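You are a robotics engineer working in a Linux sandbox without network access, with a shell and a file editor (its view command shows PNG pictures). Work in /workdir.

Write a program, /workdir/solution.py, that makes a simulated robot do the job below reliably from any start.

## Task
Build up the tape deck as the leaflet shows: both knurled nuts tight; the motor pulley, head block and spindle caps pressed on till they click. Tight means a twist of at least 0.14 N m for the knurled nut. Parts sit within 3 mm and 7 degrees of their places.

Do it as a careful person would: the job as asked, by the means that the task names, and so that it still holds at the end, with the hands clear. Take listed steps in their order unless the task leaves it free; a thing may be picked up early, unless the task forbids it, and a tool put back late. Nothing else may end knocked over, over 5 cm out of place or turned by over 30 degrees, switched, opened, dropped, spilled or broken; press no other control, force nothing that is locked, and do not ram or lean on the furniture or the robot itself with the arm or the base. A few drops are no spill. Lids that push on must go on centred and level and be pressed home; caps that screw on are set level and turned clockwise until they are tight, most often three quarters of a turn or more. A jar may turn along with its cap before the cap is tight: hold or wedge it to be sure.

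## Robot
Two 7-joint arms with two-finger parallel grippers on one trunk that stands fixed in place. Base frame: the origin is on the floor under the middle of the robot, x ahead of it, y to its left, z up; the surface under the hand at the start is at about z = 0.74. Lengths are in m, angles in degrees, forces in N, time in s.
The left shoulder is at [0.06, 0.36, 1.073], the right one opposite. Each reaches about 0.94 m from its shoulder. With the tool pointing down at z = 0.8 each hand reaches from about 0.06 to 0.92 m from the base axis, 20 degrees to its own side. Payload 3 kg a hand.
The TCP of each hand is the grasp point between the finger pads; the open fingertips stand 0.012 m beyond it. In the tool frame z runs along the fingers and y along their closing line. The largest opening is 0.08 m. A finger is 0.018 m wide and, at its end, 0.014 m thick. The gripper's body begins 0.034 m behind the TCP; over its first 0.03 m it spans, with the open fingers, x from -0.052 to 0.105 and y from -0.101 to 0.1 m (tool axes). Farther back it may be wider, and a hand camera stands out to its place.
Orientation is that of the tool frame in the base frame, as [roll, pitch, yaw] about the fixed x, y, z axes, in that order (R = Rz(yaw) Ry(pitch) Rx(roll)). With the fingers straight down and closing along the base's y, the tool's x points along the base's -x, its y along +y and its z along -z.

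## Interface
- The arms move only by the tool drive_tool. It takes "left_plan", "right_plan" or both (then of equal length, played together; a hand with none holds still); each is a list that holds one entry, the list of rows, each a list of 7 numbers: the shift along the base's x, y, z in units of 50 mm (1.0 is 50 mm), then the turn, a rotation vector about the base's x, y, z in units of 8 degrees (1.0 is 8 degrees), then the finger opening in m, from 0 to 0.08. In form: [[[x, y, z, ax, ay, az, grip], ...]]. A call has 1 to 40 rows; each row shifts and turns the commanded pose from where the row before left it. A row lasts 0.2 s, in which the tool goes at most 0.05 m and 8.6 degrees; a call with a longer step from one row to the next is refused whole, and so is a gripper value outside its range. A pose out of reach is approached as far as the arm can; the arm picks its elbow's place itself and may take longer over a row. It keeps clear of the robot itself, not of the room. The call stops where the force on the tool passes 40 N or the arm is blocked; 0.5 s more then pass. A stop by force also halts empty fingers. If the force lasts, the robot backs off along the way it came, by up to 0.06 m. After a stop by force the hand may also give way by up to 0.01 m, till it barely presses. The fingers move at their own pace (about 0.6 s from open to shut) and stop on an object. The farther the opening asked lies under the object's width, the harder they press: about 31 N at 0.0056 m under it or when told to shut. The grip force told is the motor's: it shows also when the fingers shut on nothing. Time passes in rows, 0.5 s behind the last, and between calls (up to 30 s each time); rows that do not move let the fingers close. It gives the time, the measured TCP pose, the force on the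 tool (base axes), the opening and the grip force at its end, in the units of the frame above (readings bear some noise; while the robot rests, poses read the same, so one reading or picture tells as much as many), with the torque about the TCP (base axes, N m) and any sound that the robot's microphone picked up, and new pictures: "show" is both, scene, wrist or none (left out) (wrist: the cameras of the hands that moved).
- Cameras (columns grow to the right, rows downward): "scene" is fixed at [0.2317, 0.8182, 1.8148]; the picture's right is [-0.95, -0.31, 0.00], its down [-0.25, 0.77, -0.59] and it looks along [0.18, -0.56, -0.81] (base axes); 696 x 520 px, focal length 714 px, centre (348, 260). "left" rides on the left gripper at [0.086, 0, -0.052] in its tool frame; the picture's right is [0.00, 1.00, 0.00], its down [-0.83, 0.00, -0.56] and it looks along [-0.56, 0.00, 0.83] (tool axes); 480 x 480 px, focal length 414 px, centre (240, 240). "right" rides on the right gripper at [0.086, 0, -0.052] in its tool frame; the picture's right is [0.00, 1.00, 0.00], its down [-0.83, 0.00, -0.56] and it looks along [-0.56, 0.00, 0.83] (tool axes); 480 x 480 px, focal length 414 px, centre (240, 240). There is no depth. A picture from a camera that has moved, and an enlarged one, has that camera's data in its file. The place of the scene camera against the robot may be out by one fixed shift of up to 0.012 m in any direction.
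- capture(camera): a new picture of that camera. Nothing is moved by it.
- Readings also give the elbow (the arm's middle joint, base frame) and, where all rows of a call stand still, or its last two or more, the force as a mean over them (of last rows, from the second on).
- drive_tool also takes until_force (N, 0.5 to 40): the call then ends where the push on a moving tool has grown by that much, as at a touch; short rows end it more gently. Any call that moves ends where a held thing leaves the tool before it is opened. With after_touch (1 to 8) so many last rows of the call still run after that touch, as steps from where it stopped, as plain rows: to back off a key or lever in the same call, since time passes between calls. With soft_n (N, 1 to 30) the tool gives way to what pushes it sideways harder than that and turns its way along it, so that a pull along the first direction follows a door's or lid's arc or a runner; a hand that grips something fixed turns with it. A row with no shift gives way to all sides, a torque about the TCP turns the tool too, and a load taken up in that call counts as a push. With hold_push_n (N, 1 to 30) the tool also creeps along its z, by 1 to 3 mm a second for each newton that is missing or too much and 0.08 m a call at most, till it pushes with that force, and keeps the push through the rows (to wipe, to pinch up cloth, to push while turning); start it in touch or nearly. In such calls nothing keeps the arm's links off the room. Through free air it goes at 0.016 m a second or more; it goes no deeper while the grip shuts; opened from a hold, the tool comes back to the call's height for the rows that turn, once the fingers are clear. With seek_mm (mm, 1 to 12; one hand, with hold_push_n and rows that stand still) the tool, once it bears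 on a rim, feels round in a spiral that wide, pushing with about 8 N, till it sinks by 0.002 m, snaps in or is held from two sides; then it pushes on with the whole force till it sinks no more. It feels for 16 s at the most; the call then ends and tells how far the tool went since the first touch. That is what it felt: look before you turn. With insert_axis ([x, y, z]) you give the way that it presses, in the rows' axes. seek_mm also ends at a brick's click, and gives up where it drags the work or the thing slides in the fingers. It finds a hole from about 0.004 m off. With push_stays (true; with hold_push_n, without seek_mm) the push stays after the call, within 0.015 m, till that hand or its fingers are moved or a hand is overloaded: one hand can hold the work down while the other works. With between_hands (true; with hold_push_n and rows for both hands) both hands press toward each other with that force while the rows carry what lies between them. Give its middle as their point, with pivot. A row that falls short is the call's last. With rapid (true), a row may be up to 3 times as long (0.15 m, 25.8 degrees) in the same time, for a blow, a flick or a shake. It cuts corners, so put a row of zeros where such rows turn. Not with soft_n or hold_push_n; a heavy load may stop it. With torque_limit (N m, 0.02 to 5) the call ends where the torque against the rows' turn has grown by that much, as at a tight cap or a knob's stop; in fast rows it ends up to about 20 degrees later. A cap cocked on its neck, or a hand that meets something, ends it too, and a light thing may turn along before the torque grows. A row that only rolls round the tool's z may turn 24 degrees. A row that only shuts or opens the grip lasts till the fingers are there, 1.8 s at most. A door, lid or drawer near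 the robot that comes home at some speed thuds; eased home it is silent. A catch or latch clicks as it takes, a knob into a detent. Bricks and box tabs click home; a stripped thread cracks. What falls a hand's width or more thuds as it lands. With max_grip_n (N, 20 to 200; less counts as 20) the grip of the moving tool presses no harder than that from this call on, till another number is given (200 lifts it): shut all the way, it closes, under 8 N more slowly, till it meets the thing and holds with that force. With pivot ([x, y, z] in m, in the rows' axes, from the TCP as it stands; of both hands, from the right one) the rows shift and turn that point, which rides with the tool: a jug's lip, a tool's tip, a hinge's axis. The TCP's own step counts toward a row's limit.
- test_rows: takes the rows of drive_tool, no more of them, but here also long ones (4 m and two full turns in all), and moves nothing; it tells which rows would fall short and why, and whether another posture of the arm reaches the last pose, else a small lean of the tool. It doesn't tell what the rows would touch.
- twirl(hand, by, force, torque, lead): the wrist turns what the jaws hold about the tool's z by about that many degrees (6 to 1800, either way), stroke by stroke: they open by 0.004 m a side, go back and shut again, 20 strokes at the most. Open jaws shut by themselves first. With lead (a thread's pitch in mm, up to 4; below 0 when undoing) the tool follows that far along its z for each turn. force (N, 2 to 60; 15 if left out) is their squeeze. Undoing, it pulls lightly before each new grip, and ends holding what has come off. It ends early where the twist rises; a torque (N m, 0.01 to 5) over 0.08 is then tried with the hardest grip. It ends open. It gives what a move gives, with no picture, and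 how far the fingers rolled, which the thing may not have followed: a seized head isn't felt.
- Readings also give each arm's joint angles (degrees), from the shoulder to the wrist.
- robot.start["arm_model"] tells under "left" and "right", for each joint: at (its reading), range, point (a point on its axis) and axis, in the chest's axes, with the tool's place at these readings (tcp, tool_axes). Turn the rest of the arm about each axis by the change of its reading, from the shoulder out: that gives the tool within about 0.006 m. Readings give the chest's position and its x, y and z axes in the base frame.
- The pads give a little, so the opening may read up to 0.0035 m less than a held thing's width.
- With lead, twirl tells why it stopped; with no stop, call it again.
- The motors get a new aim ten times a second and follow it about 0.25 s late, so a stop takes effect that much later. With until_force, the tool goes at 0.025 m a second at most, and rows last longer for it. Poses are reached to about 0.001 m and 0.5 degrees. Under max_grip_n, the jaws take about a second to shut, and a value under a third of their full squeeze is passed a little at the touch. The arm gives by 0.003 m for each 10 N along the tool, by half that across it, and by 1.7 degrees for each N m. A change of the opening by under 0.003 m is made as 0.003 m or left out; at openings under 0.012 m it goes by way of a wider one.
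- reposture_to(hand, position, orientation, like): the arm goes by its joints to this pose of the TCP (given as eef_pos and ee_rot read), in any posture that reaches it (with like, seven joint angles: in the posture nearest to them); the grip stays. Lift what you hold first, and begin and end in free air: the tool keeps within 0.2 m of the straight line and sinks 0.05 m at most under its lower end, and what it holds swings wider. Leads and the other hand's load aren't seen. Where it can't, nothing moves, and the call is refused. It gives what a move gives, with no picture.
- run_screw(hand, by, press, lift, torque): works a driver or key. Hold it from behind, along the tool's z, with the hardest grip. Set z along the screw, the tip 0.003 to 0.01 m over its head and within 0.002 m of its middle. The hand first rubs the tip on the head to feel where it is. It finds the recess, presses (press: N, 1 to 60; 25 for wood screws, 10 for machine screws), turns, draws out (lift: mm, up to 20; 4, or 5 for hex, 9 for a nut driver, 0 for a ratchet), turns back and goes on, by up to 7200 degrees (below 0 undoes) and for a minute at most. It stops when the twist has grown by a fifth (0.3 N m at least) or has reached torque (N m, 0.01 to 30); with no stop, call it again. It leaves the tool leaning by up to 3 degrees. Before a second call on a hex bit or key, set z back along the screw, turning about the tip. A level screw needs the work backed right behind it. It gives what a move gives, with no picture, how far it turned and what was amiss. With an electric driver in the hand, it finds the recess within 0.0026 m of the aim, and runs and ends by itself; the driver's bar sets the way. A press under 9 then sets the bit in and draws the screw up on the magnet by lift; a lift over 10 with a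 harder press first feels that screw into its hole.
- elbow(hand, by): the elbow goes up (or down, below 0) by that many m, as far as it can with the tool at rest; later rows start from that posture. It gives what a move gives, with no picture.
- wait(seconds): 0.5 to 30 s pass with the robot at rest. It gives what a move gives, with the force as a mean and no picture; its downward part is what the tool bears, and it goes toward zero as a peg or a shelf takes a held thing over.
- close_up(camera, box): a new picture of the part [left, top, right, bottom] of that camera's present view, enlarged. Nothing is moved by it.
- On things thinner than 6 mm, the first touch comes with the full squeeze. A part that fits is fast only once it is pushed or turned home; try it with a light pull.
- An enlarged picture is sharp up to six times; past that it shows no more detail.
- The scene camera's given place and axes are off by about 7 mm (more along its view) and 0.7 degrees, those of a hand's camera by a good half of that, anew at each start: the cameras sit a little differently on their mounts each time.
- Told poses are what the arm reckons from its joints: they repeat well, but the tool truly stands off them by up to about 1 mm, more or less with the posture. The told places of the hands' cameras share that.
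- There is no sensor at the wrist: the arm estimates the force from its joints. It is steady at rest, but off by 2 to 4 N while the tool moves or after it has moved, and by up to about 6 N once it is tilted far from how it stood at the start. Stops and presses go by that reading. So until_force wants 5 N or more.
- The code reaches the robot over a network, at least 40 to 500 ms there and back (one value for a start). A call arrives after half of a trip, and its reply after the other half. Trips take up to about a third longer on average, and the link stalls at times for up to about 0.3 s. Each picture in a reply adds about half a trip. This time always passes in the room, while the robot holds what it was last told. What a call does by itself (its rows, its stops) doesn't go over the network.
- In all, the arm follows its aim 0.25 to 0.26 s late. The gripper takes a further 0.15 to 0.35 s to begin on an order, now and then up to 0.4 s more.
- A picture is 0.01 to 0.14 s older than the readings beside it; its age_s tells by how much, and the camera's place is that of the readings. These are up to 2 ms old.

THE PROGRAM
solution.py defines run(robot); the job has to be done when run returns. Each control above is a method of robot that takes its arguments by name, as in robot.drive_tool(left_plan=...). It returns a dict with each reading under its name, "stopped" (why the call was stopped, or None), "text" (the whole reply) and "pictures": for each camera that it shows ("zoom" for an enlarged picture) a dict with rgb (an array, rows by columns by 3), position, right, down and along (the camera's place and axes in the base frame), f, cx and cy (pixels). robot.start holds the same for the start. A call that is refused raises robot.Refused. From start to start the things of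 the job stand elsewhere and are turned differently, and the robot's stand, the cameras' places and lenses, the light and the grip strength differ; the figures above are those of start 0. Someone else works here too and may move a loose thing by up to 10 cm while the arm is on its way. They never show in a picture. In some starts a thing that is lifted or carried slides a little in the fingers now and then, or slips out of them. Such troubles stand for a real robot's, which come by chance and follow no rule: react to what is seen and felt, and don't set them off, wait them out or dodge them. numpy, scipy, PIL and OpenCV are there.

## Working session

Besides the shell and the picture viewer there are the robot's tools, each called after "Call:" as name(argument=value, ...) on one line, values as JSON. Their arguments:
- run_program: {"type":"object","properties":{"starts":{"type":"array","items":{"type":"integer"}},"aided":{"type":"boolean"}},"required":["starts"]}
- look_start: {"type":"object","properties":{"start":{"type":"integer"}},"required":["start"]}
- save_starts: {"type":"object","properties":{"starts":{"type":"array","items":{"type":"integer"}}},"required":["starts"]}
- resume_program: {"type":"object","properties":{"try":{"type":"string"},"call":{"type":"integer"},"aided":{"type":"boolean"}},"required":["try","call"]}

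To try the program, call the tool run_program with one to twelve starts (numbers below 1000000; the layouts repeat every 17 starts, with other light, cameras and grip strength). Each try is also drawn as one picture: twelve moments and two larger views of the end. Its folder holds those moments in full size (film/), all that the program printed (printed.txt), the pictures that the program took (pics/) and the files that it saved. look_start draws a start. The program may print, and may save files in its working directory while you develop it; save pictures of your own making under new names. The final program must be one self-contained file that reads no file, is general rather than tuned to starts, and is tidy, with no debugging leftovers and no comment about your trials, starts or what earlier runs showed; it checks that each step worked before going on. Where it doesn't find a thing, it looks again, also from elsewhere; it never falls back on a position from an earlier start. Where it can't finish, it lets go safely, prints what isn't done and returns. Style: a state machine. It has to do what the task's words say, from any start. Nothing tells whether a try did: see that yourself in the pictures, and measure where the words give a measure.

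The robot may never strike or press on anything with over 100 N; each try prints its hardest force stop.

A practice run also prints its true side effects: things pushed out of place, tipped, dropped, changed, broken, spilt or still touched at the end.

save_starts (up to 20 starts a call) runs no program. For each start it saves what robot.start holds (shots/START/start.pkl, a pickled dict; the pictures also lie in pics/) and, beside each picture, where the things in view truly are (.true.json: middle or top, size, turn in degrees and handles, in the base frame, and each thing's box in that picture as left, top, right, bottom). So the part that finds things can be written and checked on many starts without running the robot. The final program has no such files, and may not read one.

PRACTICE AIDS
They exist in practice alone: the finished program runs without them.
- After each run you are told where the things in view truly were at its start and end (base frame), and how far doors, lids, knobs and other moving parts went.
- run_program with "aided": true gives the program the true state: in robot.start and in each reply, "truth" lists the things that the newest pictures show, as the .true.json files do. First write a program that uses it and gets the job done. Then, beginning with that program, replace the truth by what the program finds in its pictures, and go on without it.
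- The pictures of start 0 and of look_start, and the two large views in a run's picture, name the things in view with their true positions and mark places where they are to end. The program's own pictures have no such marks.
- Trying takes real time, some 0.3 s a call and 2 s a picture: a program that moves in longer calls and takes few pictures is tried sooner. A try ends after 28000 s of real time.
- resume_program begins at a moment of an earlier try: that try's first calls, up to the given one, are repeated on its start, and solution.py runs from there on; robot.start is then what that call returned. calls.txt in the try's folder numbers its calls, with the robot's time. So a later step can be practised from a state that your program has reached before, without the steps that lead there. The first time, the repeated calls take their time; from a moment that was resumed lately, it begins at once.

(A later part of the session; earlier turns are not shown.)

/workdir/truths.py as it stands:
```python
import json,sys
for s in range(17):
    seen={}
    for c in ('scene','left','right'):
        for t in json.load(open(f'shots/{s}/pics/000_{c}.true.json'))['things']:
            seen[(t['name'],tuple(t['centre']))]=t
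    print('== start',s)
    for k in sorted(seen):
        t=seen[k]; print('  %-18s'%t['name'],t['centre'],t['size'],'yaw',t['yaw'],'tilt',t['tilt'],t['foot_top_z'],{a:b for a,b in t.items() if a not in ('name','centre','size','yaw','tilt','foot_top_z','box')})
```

View /workdir/v/scenes0.png

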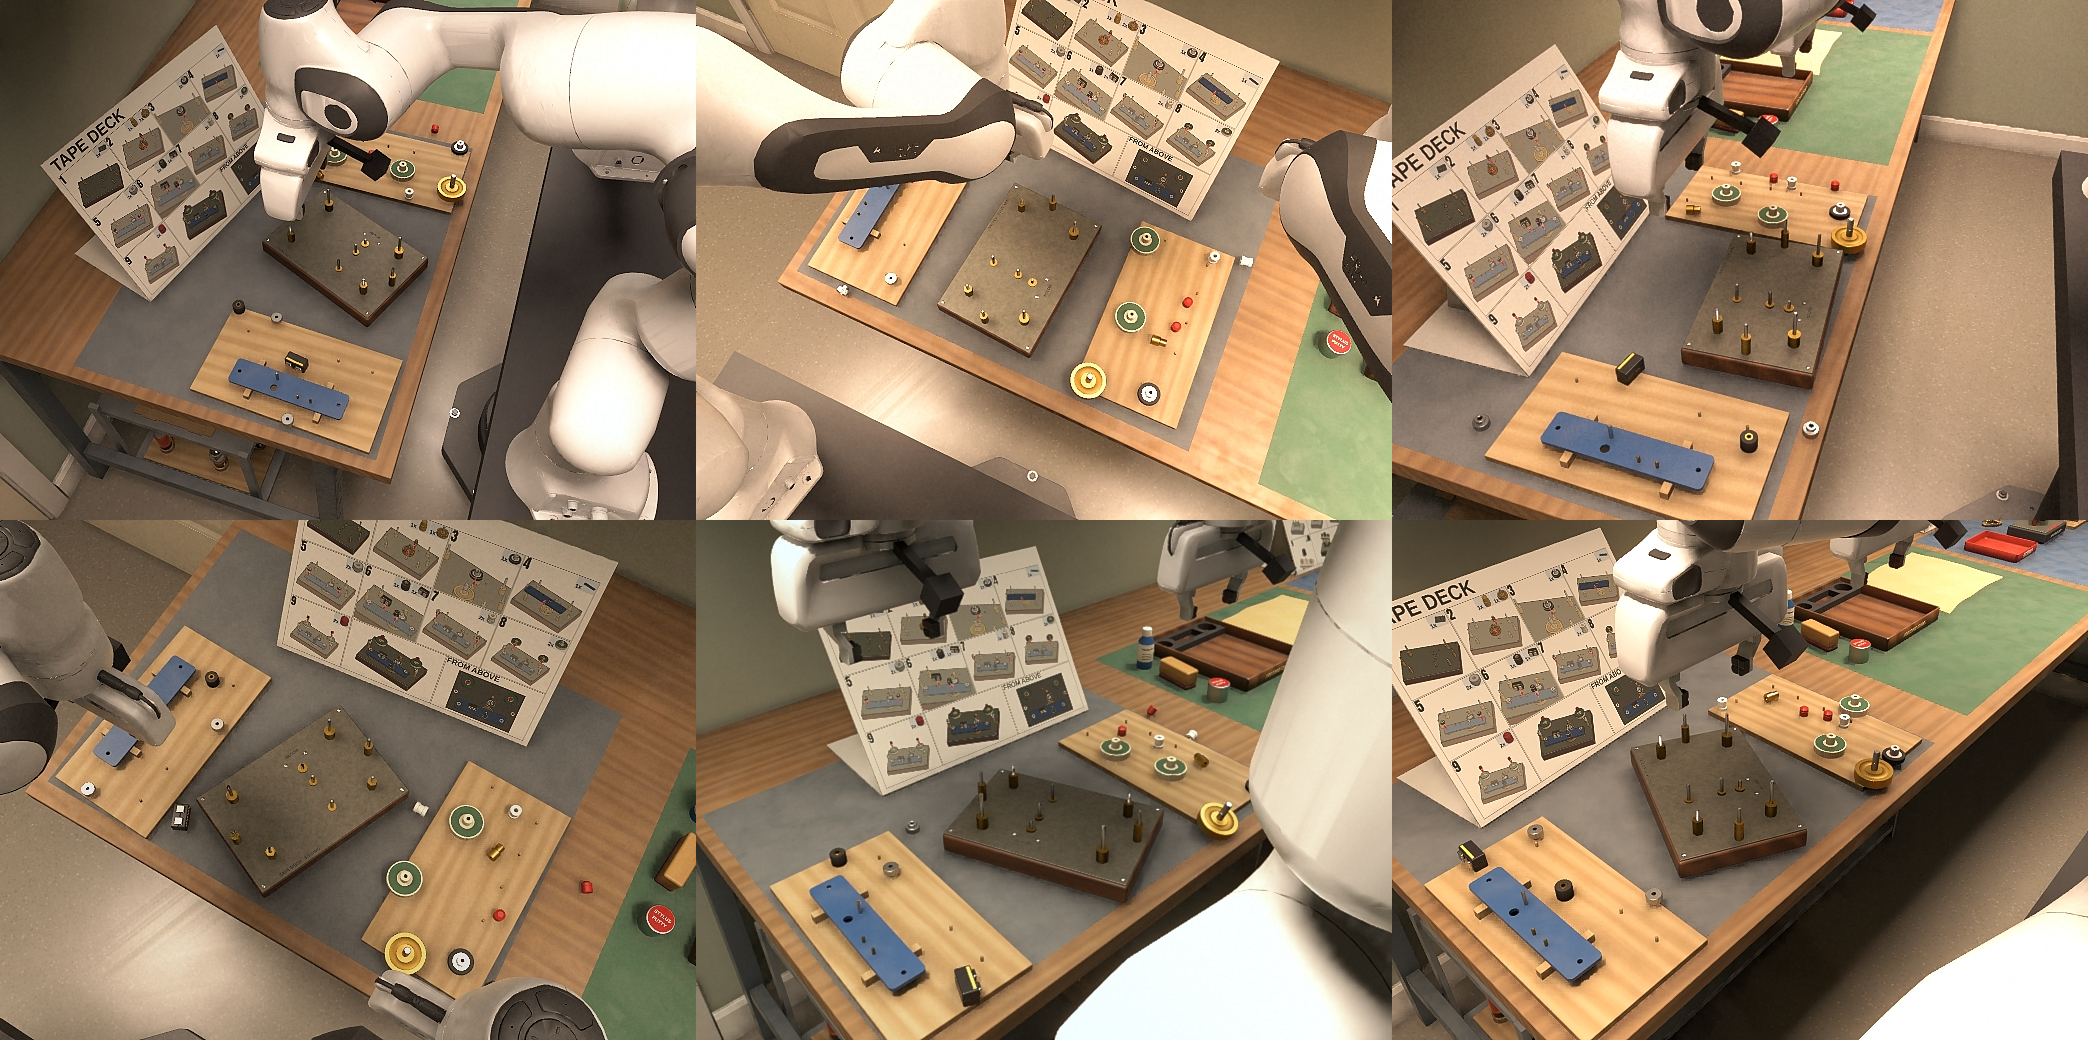

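View /workdir/v/scenes1.png

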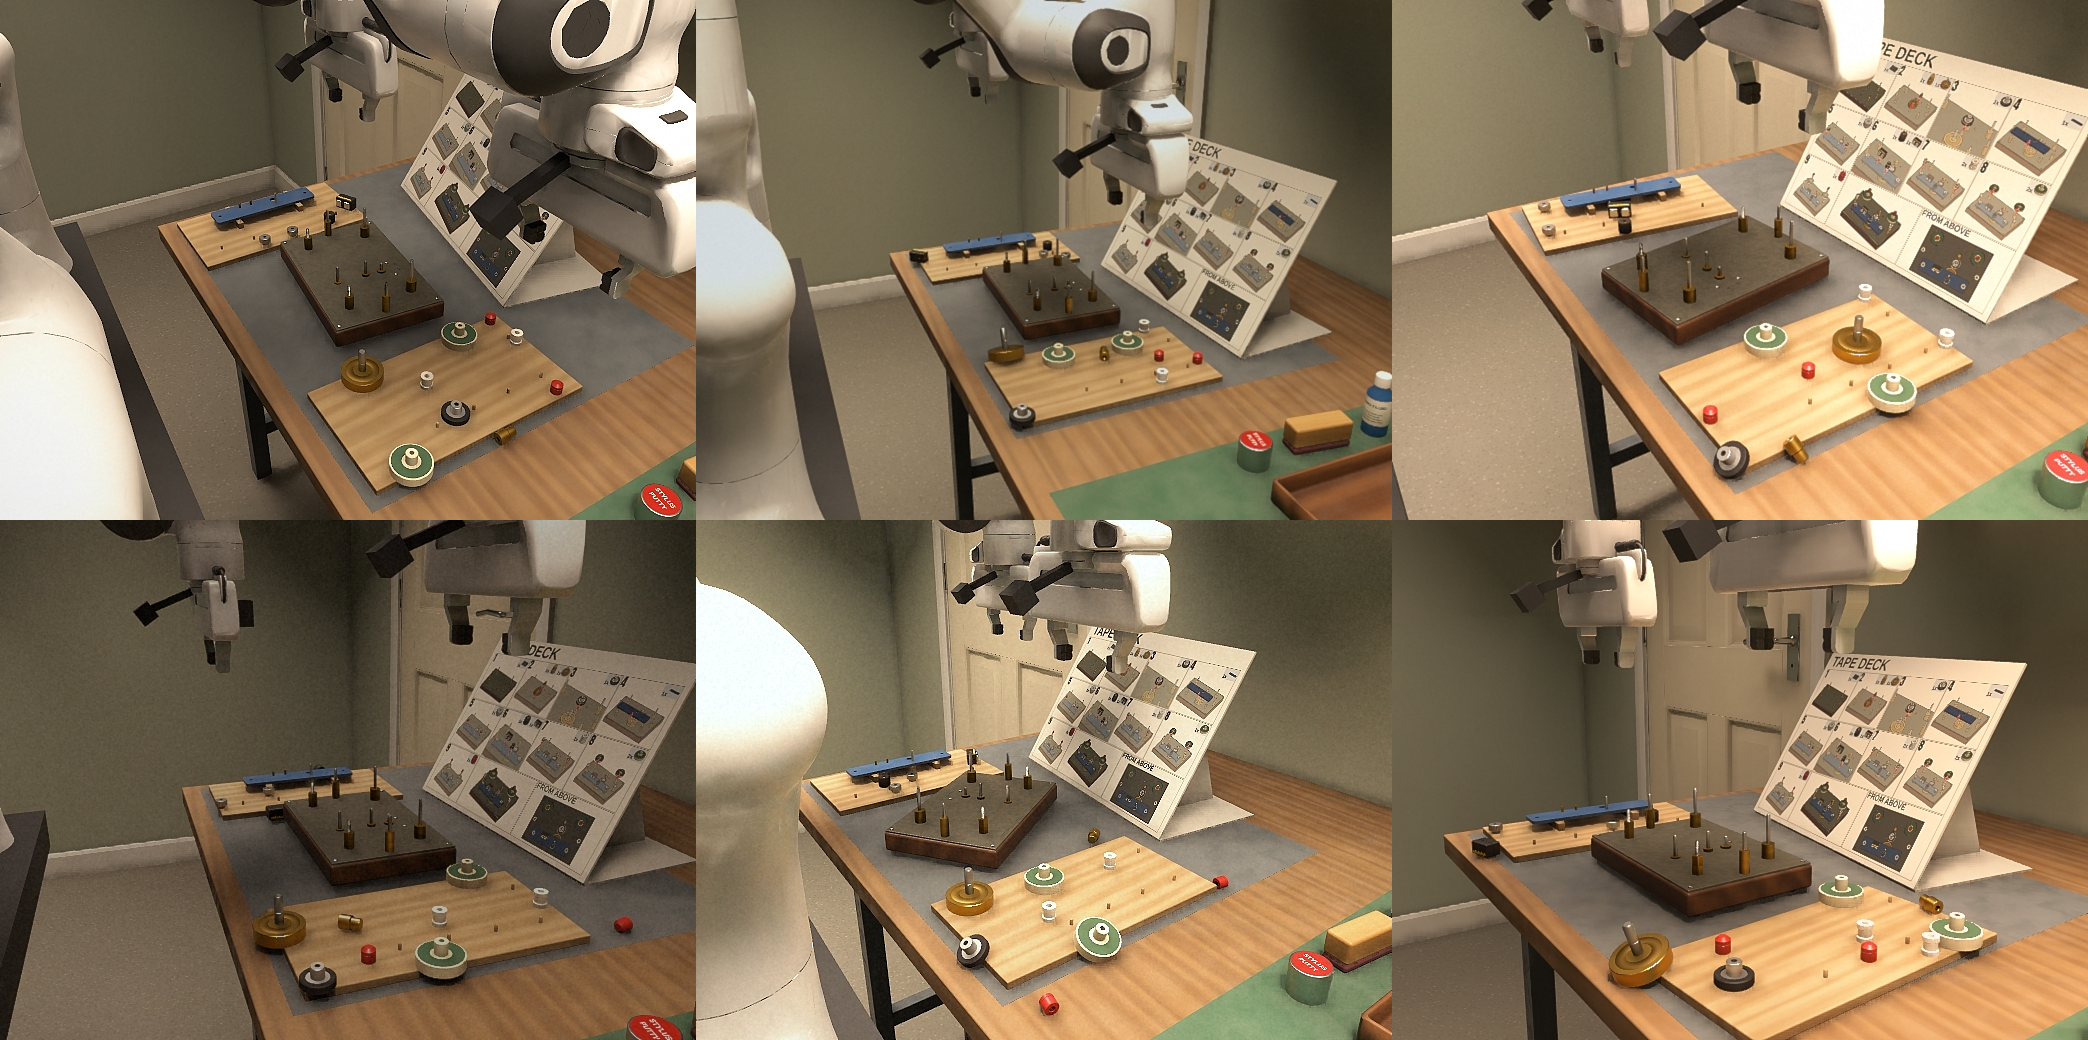

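View /workdir/v/scenes2.png

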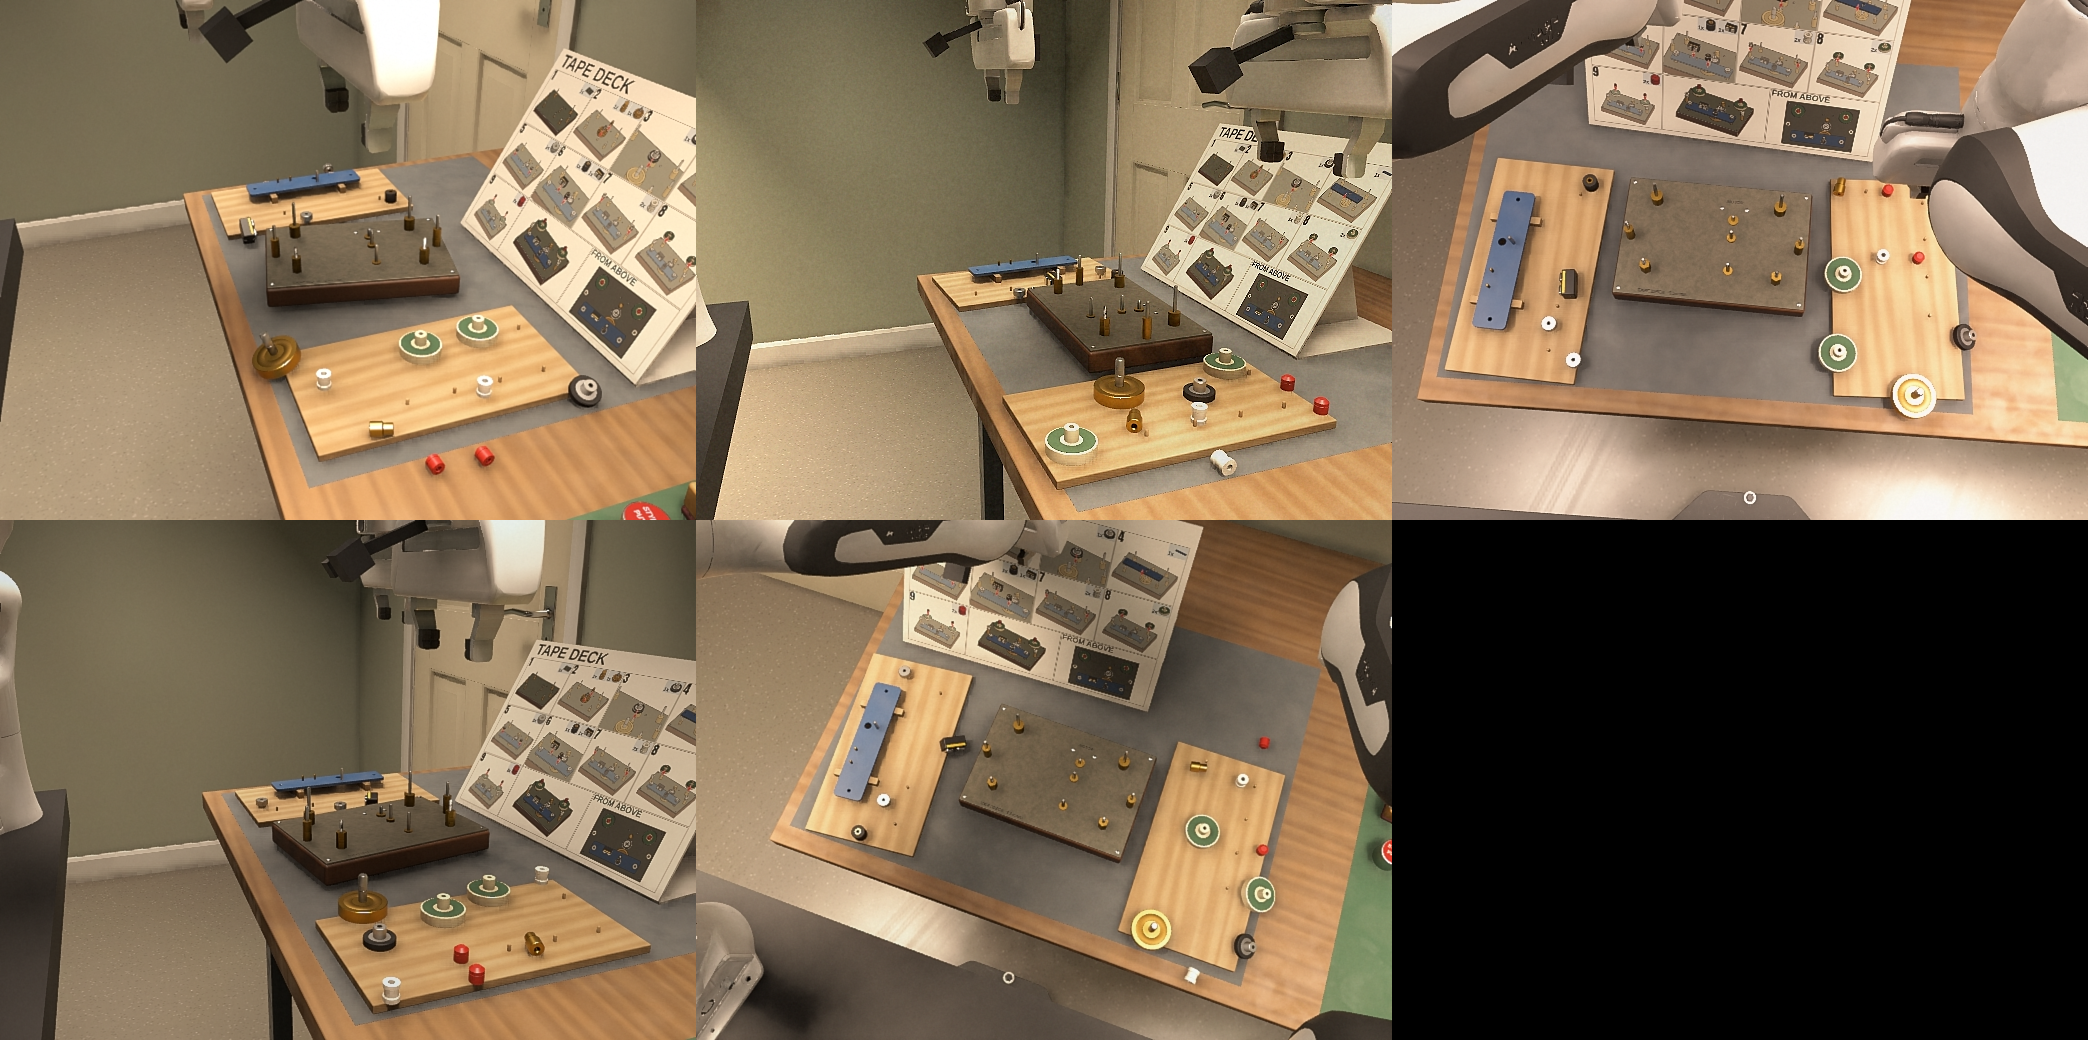

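```bash
cd /workdir; python3 truths.py | tail -n +171 | cut -c1-130 | sed -E 's/\[0\.0[0-9]+, 0\.0[0-9]+, 0\.0[0-9]+\] yaw/yaw/; s/ \{\}//' | grep -v "tilt 0 \[0.75, " ; python3 -c "
import pickle
for s in range(17):
    d=pickle.load(open(f'shots/{s}/start.pkl','rb'))
    print(s,d['left_eef_pos'],d['right_eef_pos'],d['chest position'],d['pictures']['scene']['position'],d['pictures']['scene']['f'],d['pictures']['left']['f'],d['pictures']['right']['f'])
"
```

```text
== start 10
  head plate         [0.44, 0.265, 0.775] [0.196, 0.044, 0.026] yaw 0.0 tilt 0 [0.762, 0.788]
  idler wheel        [0.278, -0.296, 0.757] yaw -173.0 tilt 31 [0.739, 0.776]
  motor pulley       [0.559, -0.158, 0.748] yaw 128.0 tilt 90 [0.737, 0.759]
  reel table         [0.396, -0.361, 0.762] yaw -53.0 tilt 23 [0.736, 0.787]
  spindle cap        [0.303, -0.398, 0.747] yaw 80.0 tilt 87 [0.739, 0.755]
  spindle cap        [0.608, -0.35, 0.747] yaw 82.0 tilt 89 [0.739, 0.756]
  tape deck          [0.45, -0.013, 0.785] [0.256, 0.172, 0.09] yaw 35.0 tilt 0 [0.74, 0.83]
  tape deck leaflet  [0.756, -0.02, 0.873] [0.42, 0.193, 0.265] yaw -97.0 tilt 0 [0.74, 1.005]
== start 11
  brass flywheel     [0.376, -0.225, 0.771] yaw -80.0 tilt 20 [0.739, 0.803]
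  head block         [0.363, 0.204, 0.751] yaw -72.0 tilt 90 [0.74, 0.762]
  head plate         [0.544, 0.266, 0.775] [0.196, 0.044, 0.026] yaw -2.0 tilt 0 [0.762, 0.788]
  motor pulley       [0.694, -0.283, 0.758] yaw -100.0 tilt 87 [0.749, 0.766]
  tape deck          [0.56, -0.02, 0.785] [0.256, 0.172, 0.09] yaw -90.0 tilt 0 [0.74, 0.83]
  wheel board        [0.544, -0.286, 0.748] [0.17, 0.31, 0.017] yaw -86.0 tilt 0 [0.74, 0.757]
== start 12
  brass flywheel     [0.479, -0.035, 0.771] yaw -130.0 tilt 20 [0.736, 0.806]
  head block         [0.516, 0.286, 0.757] yaw 89.0 tilt 26 [0.74, 0.775]
  head plate         [0.64, 0.415, 0.775] [0.196, 0.044, 0.026] yaw 0.0 tilt 0 [0.762, 0.788]
  idler wheel        [0.785, -0.201, 0.757] yaw 31.0 tilt 27 [0.737, 0.776]
  knurled nut        [0.708, 0.493, 0.749] yaw -3.0 tilt 90 [0.737, 0.762]
  motor pulley       [0.556, -0.186, 0.758] yaw 160.0 tilt 87 [0.749, 0.766]
  spindle cap        [0.591, -0.237, 0.747] yaw -175.0 tilt 90 [0.737, 0.758]
  spindle cap        [0.641, -0.243, 0.747] yaw -83.0 tilt 87 [0.739, 0.755]
  tape deck          [0.642, 0.14, 0.785] [0.256, 0.172, 0.09] yaw -12.0 tilt 0 [0.74, 0.83]
  wheel board        [0.643, -0.107, 0.748] [0.17, 0.31, 0.017] yaw -90.0 tilt 0 [0.74, 0.757]
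== start 13
  guide roller       [0.62, -0.156, 0.747] yaw 95.0 tilt 90 [0.74, 0.755]
  head plate         [0.618, 0.465, 0.775] [0.196, 0.044, 0.026] yaw 5.0 tilt 0 [0.762, 0.788]
  motor pulley       [0.568, -0.076, 0.758] yaw -118.0 tilt 87 [0.749, 0.766]
  tape deck          [0.661, 0.187, 0.785] [0.256, 0.172, 0.09] yaw -90.0 tilt 0 [0.74, 0.83]
  wheel board        [0.616, -0.049, 0.748] [0.17, 0.31, 0.017] yaw -89.0 tilt 0 [0.74, 0.757]
== start 14
  head plate         [0.481, 0.362, 0.775] [0.196, 0.044, 0.026] yaw -2.0 tilt 0 [0.762, 0.788]
  idler wheel        [0.419, -0.261, 0.758] yaw 169.0 tilt 31 [0.738, 0.777]
  motor pulley       [0.625, -0.089, 0.758] yaw 169.0 tilt 87 [0.749, 0.766]
  tape deck          [0.522, 0.081, 0.785] [0.256, 0.172, 0.09] yaw -92.0 tilt 0 [0.74, 0.83]
  wheel board        [0.489, -0.166, 0.748] [0.17, 0.31, 0.017] yaw -88.0 tilt 0 [0.74, 0.757]
== start 15
  head plate         [0.597, 0.312, 0.775] [0.196, 0.044, 0.026] yaw 2.0 tilt 0 [0.762, 0.788]
  motor pulley       [0.628, -0.275, 0.758] yaw -106.0 tilt 87 [0.749, 0.766]
  pinch roller       [0.71, 0.176, 0.75] yaw -2.0 tilt 90 [0.736, 0.764]
  tape deck          [0.589, 0.05, 0.785] [0.256, 0.172, 0.09] yaw 9.0 tilt 0 [0.74, 0.83]
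  wheel board        [0.593, -0.224, 0.748] [0.17, 0.31, 0.017] yaw -89.0 tilt 0 [0.74, 0.757]
== start 16
  guide roller       [0.261, -0.301, 0.747] yaw -99.0 tilt 90 [0.737, 0.758]
  head block         [0.47, 0.141, 0.758] yaw -52.0 tilt 27 [0.739, 0.777]
  head plate         [0.43, 0.266, 0.775] [0.196, 0.044, 0.026] yaw 5.0 tilt 0 [0.762, 0.788]
  idler wheel        [0.323, -0.362, 0.758] yaw -154.0 tilt 33 [0.737, 0.778]
  motor pulley       [0.56, -0.226, 0.758] yaw 101.0 tilt 87 [0.749, 0.766]
  reel table         [0.4, -0.361, 0.761] yaw -177.0 tilt 23 [0.74, 0.783]
  spindle cap        [0.637, -0.312, 0.747] yaw -87.0 tilt 89 [0.739, 0.756]
  tape deck          [0.466, -0.032, 0.785] [0.256, 0.172, 0.09] yaw -91.0 tilt 0 [0.74, 0.83]
  tape deck leaflet  [0.721, 0.087, 0.873] [0.42, 0.193, 0.265] yaw -89.0 tilt 0 [0.74, 1.005]
0 [0.4884, 0.2168, 1.0912] [0.6072, -0.1785, 1.0637] [-0.0001, 0.0, 1.0729] [0.2317 0.8182 1.8148] 714.3 414.3 414.3
1 [0.5334, 0.218, 1.0114] [0.5624, -0.2253, 1.0777] [-0.0002, -0.0001, 1.073] [ 0.1576 -0.0439  1.7026] 608.4 414.3 414.3
2 [0.6351, 0.2427, 1.0144] [0.6122, -0.1628, 0.9988] [-0.0001, -0.0, 1.073] [0.3696 0.8136 1.4007] 680.5 414.3 414.3
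3 [0.5424, 0.1799, 1.0101] [0.4265, -0.3312, 1.0246] [0.0001, -0.0, 1.0729] [ 0.3732 -0.2199  1.7355] 714.3 414.3 414.3
4 [0.555, 0.2732, 1.0771] [0.5061, -0.1894, 1.0147] [0.0002, 0.0001, 1.0734] [-0.0168  0.5939  1.3394] 681.7 414.3 414.3
5 [0.4859, 0.17, 1.0117] [0.5253, -0.2008, 1.017] [0.0001, 0.0, 1.0731] [0.0694 0.5881 1.3513] 667.6 414.3 414.3
6 [0.5425, 0.1068, 1.0186] [0.4874, -0.3709, 1.043] [-0.0001, -0.0, 1.0729] [ 0.1047 -0.6664  1.3404] 643.1 414.3 414.3
7 [0.5031, 0.2559, 1.0932] [0.5647, -0.1953, 1.0084] [0.0002, 0.0001, 1.0731] [ 0.1307 -0.9831  1.2895] 714.3 414.3 414.3
8 [0.5599, 0.3361, 1.0126] [0.5236, -0.1242, 1.0612] [-0.0, -0.0001, 1.0731] [ 0.1717 -0.6168  1.2445] 714.3 414.3 414.3
9 [0.4383, 0.3095, 0.9983] [0.6138, -0.1361, 1.061] [0.0, -0.0001, 1.0727] [ 0.3144 -0.6641  1.1105] 673.5 414.3 414.3
10 [0.6223, 0.1542, 1.0077] [0.4769, -0.2335, 1.0299] [0.0, 0.0001, 1.0728] [ 0.0394 -0.7716  1.1432] 599.6 414.3 414.3
11 [0.4825, 0.0525, 1.013] [0.4707, -0.3242, 1.0388] [-0.0001, -0.0, 1.0729] [ 0.1231 -0.7554  1.0475] 714.3 414.3 414.3
12 [0.4657, 0.2744, 1.0694] [0.5321, -0.1821, 1.085] [0.0001, 0.0001, 1.0731] [ 0.3694 -0.6673  1.2527] 703.1 414.3 414.3
13 [0.5475, 0.3301, 1.0654] [0.6704, -0.1635, 1.0302] [0.0, 0.0001, 1.073] [ 0.2868 -0.6139  1.0959] 659.7 414.3 414.3
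14 [0.6232, 0.2121, 1.0764] [0.4836, -0.1711, 1.0569] [0.0001, 0.0, 1.0729] [0.1669 0.0375 1.6814] 714.3 414.3 414.3
15 [0.6511, 0.1505, 1.0584] [0.5274, -0.2634, 1.0616] [-0.0001, -0.0, 1.0732] [ 0.2403 -0.8235  1.1245] 714.3 414.3 414.3
16 [0.6542, 0.1298, 1.0142] [0.5827, -0.3843, 1.061] [0.0002, -0.0001, 1.0731] [ 0.1163 -0.1497  1.7672] 714.3 414.3 414.3
```

```bash
cd /workdir; cat > solution.py <<'E'
import numpy as np, pickle, os
from scipy.spatial.transform import Rotation as Rot
from PIL import Image
def pose(r,h): return np.array(r[h+'_eef_pos']), Rot.from_euler('xyz',r[h+'_ee_rot'],degrees=True)
DOWN=Rot.from_matrix(np.diag([-1.,1,-1]))
def run(robot):
    print(os.getcwd(), os.listdir('.'), os.path.exists('/workdir/truths.py'))
    st={'r':robot.start}
    def go(h,p,R,g=0.08,**k):
        p0,R0=pose(st['r'],h)
        d=np.array(p)-p0; w=(R*R0.inv()).as_rotvec(degrees=True)
        n=int(max(1,np.ceil(np.linalg.norm(d)/0.04),np.ceil(np.linalg.norm(w)/7)))
        rows=[list(d/n/0.05)+list(w/n/8)+[g]]*n
        st['r']=robot.drive_tool(**{h+'_plan':[rows]},**k)
        return st['r']
    go('right',[0.4,-0.35,1.1],DOWN)
    r=go('left',[0.45,0.087,1.1],Rot.from_euler('y',-20,degrees=True)*DOWN,show='wrist')
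    print(r['text']); print(r.keys())
    r=go('left',[0.42,0.087,1.02],Rot.from_euler('y',-20,degrees=True)*DOWN,show='both')
    for b in ([0,0,240,240],[240,0,480,240],[0,120,240,360],[240,120,480,360],[120,60,360,300]):
        z=robot.close_up(camera='left',box=b)
        print(z['text'],{k:(v.shape if k=='rgb' else v) for k,v in z['pictures']['zoom'].items()})
E
```

```text
(no output)
```

Call:
run_program(starts=[16], aided=true)

```text
start 16: the program ran to its end; ended at 7 s after 8 calls; force stops 0; side effects: none; picture: runs/002_start16/film.png
truly, at the start (base frame, m): tape deck middle [0.466, -0.032, 0.785], turned -91.0 degrees; brass flywheel middle [0.3, -0.228, 0.773], turned -120.0 degrees; idler wheel middle [0.323, -0.362, 0.758], turned -154.0 degrees; reel table middle [0.463, -0.258, 0.763], turned 175.0 degrees; guide roller middle [0.559, -0.293, 0.759], turned 98.0 degrees; reel table middle [0.4, -0.361, 0.761], turned -177.0 degrees; guide roller middle [0.261, -0.301, 0.747], turned -99.0 degrees; head plate middle [0.43, 0.266, 0.775], turned 5.0 degrees; pinch roller middle [0.291, 0.218, 0.759], turned -79.0 degrees; motor pulley middle [0.56, -0.226, 0.758], turned 101.0 degrees; spindle cap middle [0.465, -0.348, 0.758], turned 19.0 degrees; spindle cap middle [0.637, -0.312, 0.747], turned -87.0 degrees; head block middle [0.47, 0.141, 0.758], turned -52.0 degrees; knurled nut middle [0.349, 0.204, 0.757], turned 125.0 degrees; knurled nut middle [0.56, 0.262, 0.757], turned -39.0 degrees; tape deck leaflet middle [0.721, 0.087, 0.873], turned -89.0 degrees
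truly, at the end (base frame, m): tape deck middle [0.466, -0.032, 0.785], turned -91.0 degrees; brass flywheel middle [0.3, -0.228, 0.773], turned -120.0 degrees; idler wheel middle [0.323, -0.362, 0.758], turned -154.0 degrees; reel table middle [0.463, -0.258, 0.763], turned 175.0 degrees; guide roller middle [0.559, -0.293, 0.759], turned 98.0 degrees; reel table middle [0.4, -0.361, 0.761], turned -177.0 degrees; guide roller middle [0.261, -0.301, 0.747], turned -99.0 degrees; head plate middle [0.43, 0.266, 0.775], turned 5.0 degrees; motor pulley middle [0.56, -0.226, 0.758], turned 101.0 degrees; spindle cap middle [0.465, -0.348, 0.758], turned 19.0 degrees; spindle cap middle [0.637, -0.312, 0.747], turned -87.0 degrees; head block middle [0.47, 0.141, 0.758], turned -52.0 degrees; knurled nut middle [0.56, 0.262, 0.757], turned -39.0 degrees; deck parts board middle [0.433, 0.231, 0.751], turned -85.0 degrees; tape deck leaflet middle [0.721, 0.087, 0.873], turned -89.0 degrees; wheel board middle [0.44, -0.27, 0.748], turned -90.0 degrees
joint angles: [25.5, -21.8, 11.9, 142.0, -11.3, 43.8, 44.6]
left_elbow: [0.0139, 0.363, 1.396]
right_eef_pos: [0.4003, -0.3501, 1.0997]
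right_ee_rot: [179.9, -0.1, -180.0]
right_ft_force: [0.4, -0.6, -0.9]
right_ft_torque: [0.12, 0.1, -0.07]
right_grip_width: 0.08
right_grasp_force: 0.0
right_joint angles: [-1.0, -39.2, 2.3, 150.5, 1.6, 68.7, 0.2]
right_elbow: [-0.076, -0.354, 1.3702]
left joints allow a turn about the tool's z of: [270.0, -120.0]
chest position: [0.0005, -0.0002, 1.0731]
chest axes: [[1.0, 0.0001, -0.0003], [-0.0001, 1.0, 0.0001], [0.0003, -0.0001, 1.0]]
dict_keys(['stopped', 'text', 'time', 'left_eef_pos', 'left_ee_rot', 'left_ft_force', 'left_ft_torque', 'left_grip_width', 'left_grasp_force', 'left_joint angles', 'left_elbow', 'right_eef_pos', 'right_ee_rot', 'right_ft_force', 'right_ft_torque', 'right_grip_width', 'right_grasp_force', 'right_joint angles', 'right_elbow', "left joints allow a turn about the tool's z of", 'chest position', 'chest axes', 'truth', 'pictures'])
2.00 times; it has an f, cx and cy of its own {'position': array([0.3214, 0.0863, 1.041 ]), 'right': array([0.0045, 1.    , 0.0025]), 'down': array([ 0.5854, -0.0047,  0.8107]), 'along': array([ 0.8108, -0.0022, -0.5855]), 'f': 828.7, 'cx': 480.0, 'cy': 480.0, 'age_s': 0.047, 'rgb': (480, 480, 3)}
2.00 times; it has an f, cx and cy of its own {'position': array([0.3214, 0.0863, 1.041 ]), 'right': array([0.0045, 1.    , 0.0025]), 'down': array([ 0.5856, -0.0047,  0.8106]), 'along': array([ 0.8107, -0.0021, -0.5856]), 'f': 828.7, 'cx': 0.0, 'cy': 480.0, 'age_s': 0.039, 'rgb': (480, 480, 3)}
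2.00 times; it has an f, cx and cy of its own {'position': array([0.3214, 0.0863, 1.041 ]), 'right': array([0.0044, 1.    , 0.0026]), 'down': array([ 0.5856, -0.0047,  0.8106]), 'along': array([ 0.8107, -0.0021, -0.5856]), 'f': 828.7, 'cx': 480.0, 'cy': 240.0, 'age_s': 0.051, 'rgb': (480, 480, 3)}
2.00 times; it has an f, cx and cy of its own {'position': array([0.3214, 0.0863, 1.041 ]), 'right': array([0.0044, 1.    , 0.0026]), 'down': array([ 0.5856, -0.0047,  0.8106]), 'along': array([ 0.8107, -0.0021, -0.5856]), 'f': 828.7, 'cx': 0.0, 'cy': 240.0, 'age_s': 0.022, 'rgb': (480, 480, 3)}
2.00 times; it has an f, cx and cy of its own {'position': array([0.3214, 0.0863, 1.041 ]), 'right': array([0.0044, 1.    , 0.0026]), 'down': array([ 0.5856, -0.0047,  0.8106]), 'along': array([ 0.8107, -0.0021, -0.5856]), 'f': 828.7, 'cx': 240.0, 'cy': 360.0, 'age_s': 0.048, 'rgb': (480, 480, 3)}
```

```bash
cd /workdir; ls -R runs/002_start16; head -3 runs/002_start16/printed.txt; cat runs/002_start16/calls.txt | cut -c1-200; python3 -c "
from PIL import Image
import glob
f=sorted(glob.glob('runs/002_start16/pics/*zoom*.png'))
W=Image.new('RGB',(960,960))
W.paste(Image.open(f[0]),(0,0));W.paste(Image.open(f[1]),(480,0))
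W.paste(Image.open(f[2]).crop((0,240,480,480)),(0,480));W.paste(Image.open(f[3]).crop((0,240,480,480)),(480,480))
W.crop((0,0,960,720)).rotate(180).save('v/a.png')
"
```

```text
runs/002_start16:
calls.txt
film
film.png
pics
printed.txt
solution.py

runs/002_start16/film:
00_0s.png
01_0s.png
02_0s.png
03_5s.png
04_5s.png
05_5s.png
06_5s.png
07_5s.png
08_5s.png
09_7s.png
10_7s.png
11_7s.png

runs/002_start16/pics:
000_left.json
000_left.png
000_right.json
000_right.png
000_scene.json
000_scene.png
002_left.json
002_left.png
003_left.json
003_left.png
003_scene.json
003_scene.png
004_zoom.json
004_zoom.png
005_zoom.json
005_zoom.png
006_zoom.json
006_zoom.png
007_zoom.json
007_zoom.png
008_zoom.json
008_zoom.png
/workdir/runs/002_start16 ['.link', 'solution.py', 'printed.txt', 'pics'] True
time: 3.8
left_eef_pos: [0.4497, 0.0873, 1.099]
1 1.8 s drive_tool
2 3.8 s drive_tool
3 5.3 s drive_tool
4 5.8 s close_up
5 6.1 s close_up
6 6.5 s close_up
7 6.8 s close_up
8 7.2 s close_up
```

View /workdir/v/a.png

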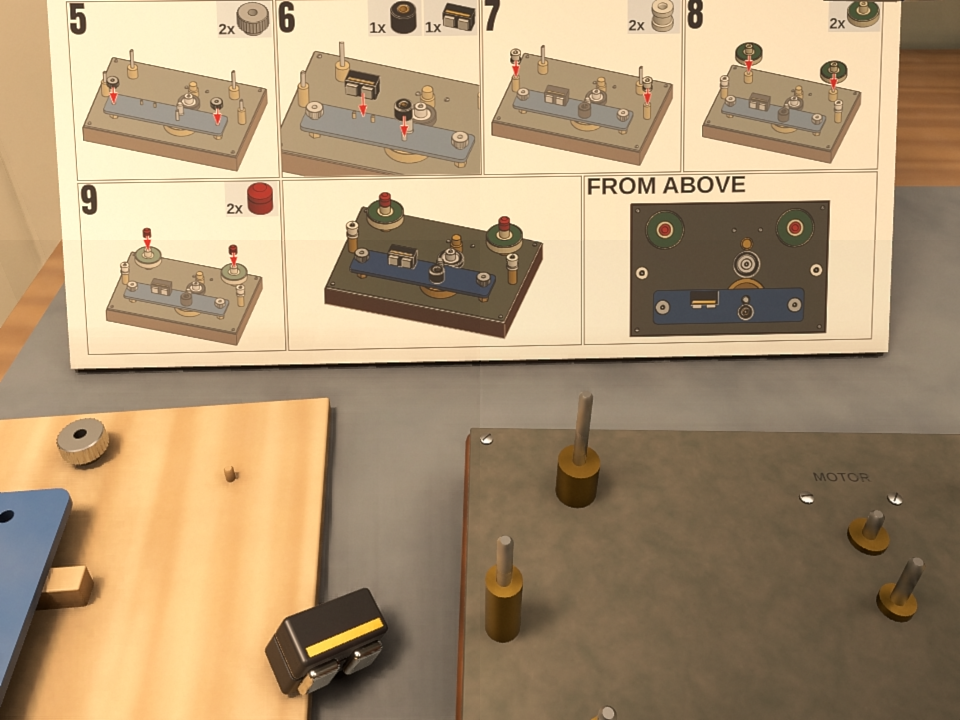

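```bash
cd /workdir; cat > ex.py <<'E'
import numpy as np, pickle, os
from scipy.spatial.transform import Rotation as Rot
DOWN=Rot.from_matrix(np.diag([-1.,1,-1]))
def pose(r,h): return np.array(r[h+'_eef_pos']), Rot.from_euler('xyz',r[h+'_ee_rot'],degrees=True)
def proj(c,P):
    d=np.asarray(P,float)-c['position']; z=d@c['along']
    return np.stack([c['cx']+c['f']*(d@c['right'])/z,c['cy']+c['f']*(d@c['down'])/z],-1)
def Rz(a): return Rot.from_euler('z',a,degrees=True)
def Ry(a): return Rot.from_euler('y',a,degrees=True)
def Rx(a): return Rot.from_euler('x',a,degrees=True)
CAMP=np.array([0.086,0,-0.052]); CAMA=np.array([-0.5623,0,0.8269])
class X:
    def __init__(s,robot): s.robot=robot; s.r=robot.start; s.g={'left':0.08,'right':0.08}; s.n=0
    def go(s,h,p,R,g=None,step=0.04,**k):
        if g is not None: s.g[h]=g
        p0,R0=pose(s.r,h)
        d=np.array(p)-p0; w=(R*R0.inv()).as_rotvec(degrees=True)
        n=int(max(1,np.ceil(np.linalg.norm(d)/step),np.ceil(np.linalg.norm(w)/7)))
        rows=[list(d/n/0.05)+list(w/n/8)+[s.g[h]]]*n
        s.r=s.robot.drive_tool(**{h+'_plan':[rows]},**k)
        if s.r['stopped']: print('stopped',s.r['stopped'])
        return s.r
    def look(s,h,P,R,dist,**k):
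        p=np.array(P)-R.apply(CAMA*dist+CAMP)
        return s.go(h,p,R,**k)
    def zoom(s,h,cam,P,half):
        u,v=proj(cam,P); W=cam['rgb'].shape[1];H=cam['rgb'].shape[0]
        u=min(max(u,half),W-half); v=min(max(v,half),H-half)
        return s.robot.close_up(camera=h,box=[int(u-half),int(v-half),int(u-half)+2*half,int(v-half)+2*half])['pictures']['zoom']
E
cat > solution.py <<'E'
import sys; sys.path.insert(0,'/workdir')
from ex import *
def run(robot):
    x=X(robot)
    x.go('right',[0.4,-0.35,1.1],DOWN)
    r=x.go('left',[0.42,0.087,1.10],Ry(-24)*DOWN,show='wrist')
    c=r['pictures']['left']
    for j in range(3):
        for i in range(4):
            t=0.74-0.35*0+0
            s=(2.5-j)/3*0.85+0.03
            P=[0.625+0.165*s,0.087+(1.5-i)*0.1,0.74+0.265*s]
            x.zoom('left',c,P,62)
E
```

```text
(no output)
```

Call:
run_program(starts=[16])

```text
start 16: the program ran to its end; ended at 9 s after 14 calls; force stops 0; side effects: none; picture: runs/003_start16/film.png
truly, at the start (base frame, m): tape deck middle [0.466, -0.032, 0.785], turned -91.0 degrees; brass flywheel middle [0.3, -0.228, 0.773], turned -120.0 degrees; idler wheel middle [0.323, -0.362, 0.758], turned -154.0 degrees; reel table middle [0.463, -0.258, 0.763], turned 175.0 degrees; guide roller middle [0.559, -0.293, 0.759], turned 98.0 degrees; reel table middle [0.4, -0.361, 0.761], turned -177.0 degrees; guide roller middle [0.261, -0.301, 0.747], turned -99.0 degrees; head plate middle [0.43, 0.266, 0.775], turned 5.0 degrees; pinch roller middle [0.291, 0.218, 0.759], turned -79.0 degrees; motor pulley middle [0.56, -0.226, 0.758], turned 101.0 degrees; spindle cap middle [0.465, -0.348, 0.758], turned 19.0 degrees; spindle cap middle [0.637,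 -0.312, 0.747], turned -87.0 degrees; head block middle [0.47, 0.141, 0.758], turned -52.0 degrees; knurled nut middle [0.349, 0.204, 0.757], turned 125.0 degrees; knurled nut middle [0.56, 0.262, 0.757], turned -39.0 degrees; tape deck leaflet middle [0.721, 0.087, 0.873], turned -89.0 degrees
truly, at the end (base frame, m): tape deck middle [0.466, -0.032, 0.785], turned -91.0 degrees; brass flywheel middle [0.3, -0.228, 0.773], turned -120.0 degrees; idler wheel middle [0.323, -0.362, 0.758], turned -154.0 degrees; reel table middle [0.463, -0.258, 0.763], turned 175.0 degrees; guide roller middle [0.559, -0.293, 0.759], turned 98.0 degrees; reel table middle [0.4, -0.361, 0.761], turned -177.0 degrees; guide roller middle [0.261, -0.301, 0.747], turned -99.0 degrees; head plate middle [0.43, 0.266, 0.775], turned 5.0 degrees; pinch roller middle [0.291, 0.218, 0.759], turned -79.0 degrees; motor pulley middle [0.56, -0.226, 0.758], turned 101.0 degrees; spindle cap middle [0.465, -0.348, 0.758], turned 19.0 degrees; spindle cap middle [0.637, -0.312, 0.747], turned -87.0 degrees; head block middle [0.47, 0.141, 0.758], turned -52.0 degrees; knurled nut middle [0.349, 0.204, 0.757], turned 125.0 degrees; knurled nut middle [0.56, 0.262, 0.757], turned -39.0 degrees; wheel board middle [0.44, -0.27, 0.748], turned -90.0 degrees
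```

```bash
cd /workdir; cat > mont.py <<'E'
import sys,glob
from PIL import Image
def mont(files,out,cols=4,size=480,rot=0):
    n=len(files); rows=(n+cols-1)//cols
    W=Image.new('RGB',(cols*size,rows*size))
    for i,f in enumerate(files):
        im=Image.open(f) if isinstance(f,str) else Image.fromarray(f)
        im=im.convert('RGB')
        if rot: im=im.rotate(rot)
        im.thumbnail((size,size),Image.LANCZOS)
        W.paste(im,(size*(i%cols),size*(i//cols)))
    W.save(out)
if __name__=='__main__':
    mont(sys.argv[5:],sys.argv[1],int(sys.argv[2]),int(sys.argv[3]),int(sys.argv[4]))
E
python3 mont.py v/a.png 4 480 180 runs/003_start16/pics/*zoom.png
```

```text
(no output)
```

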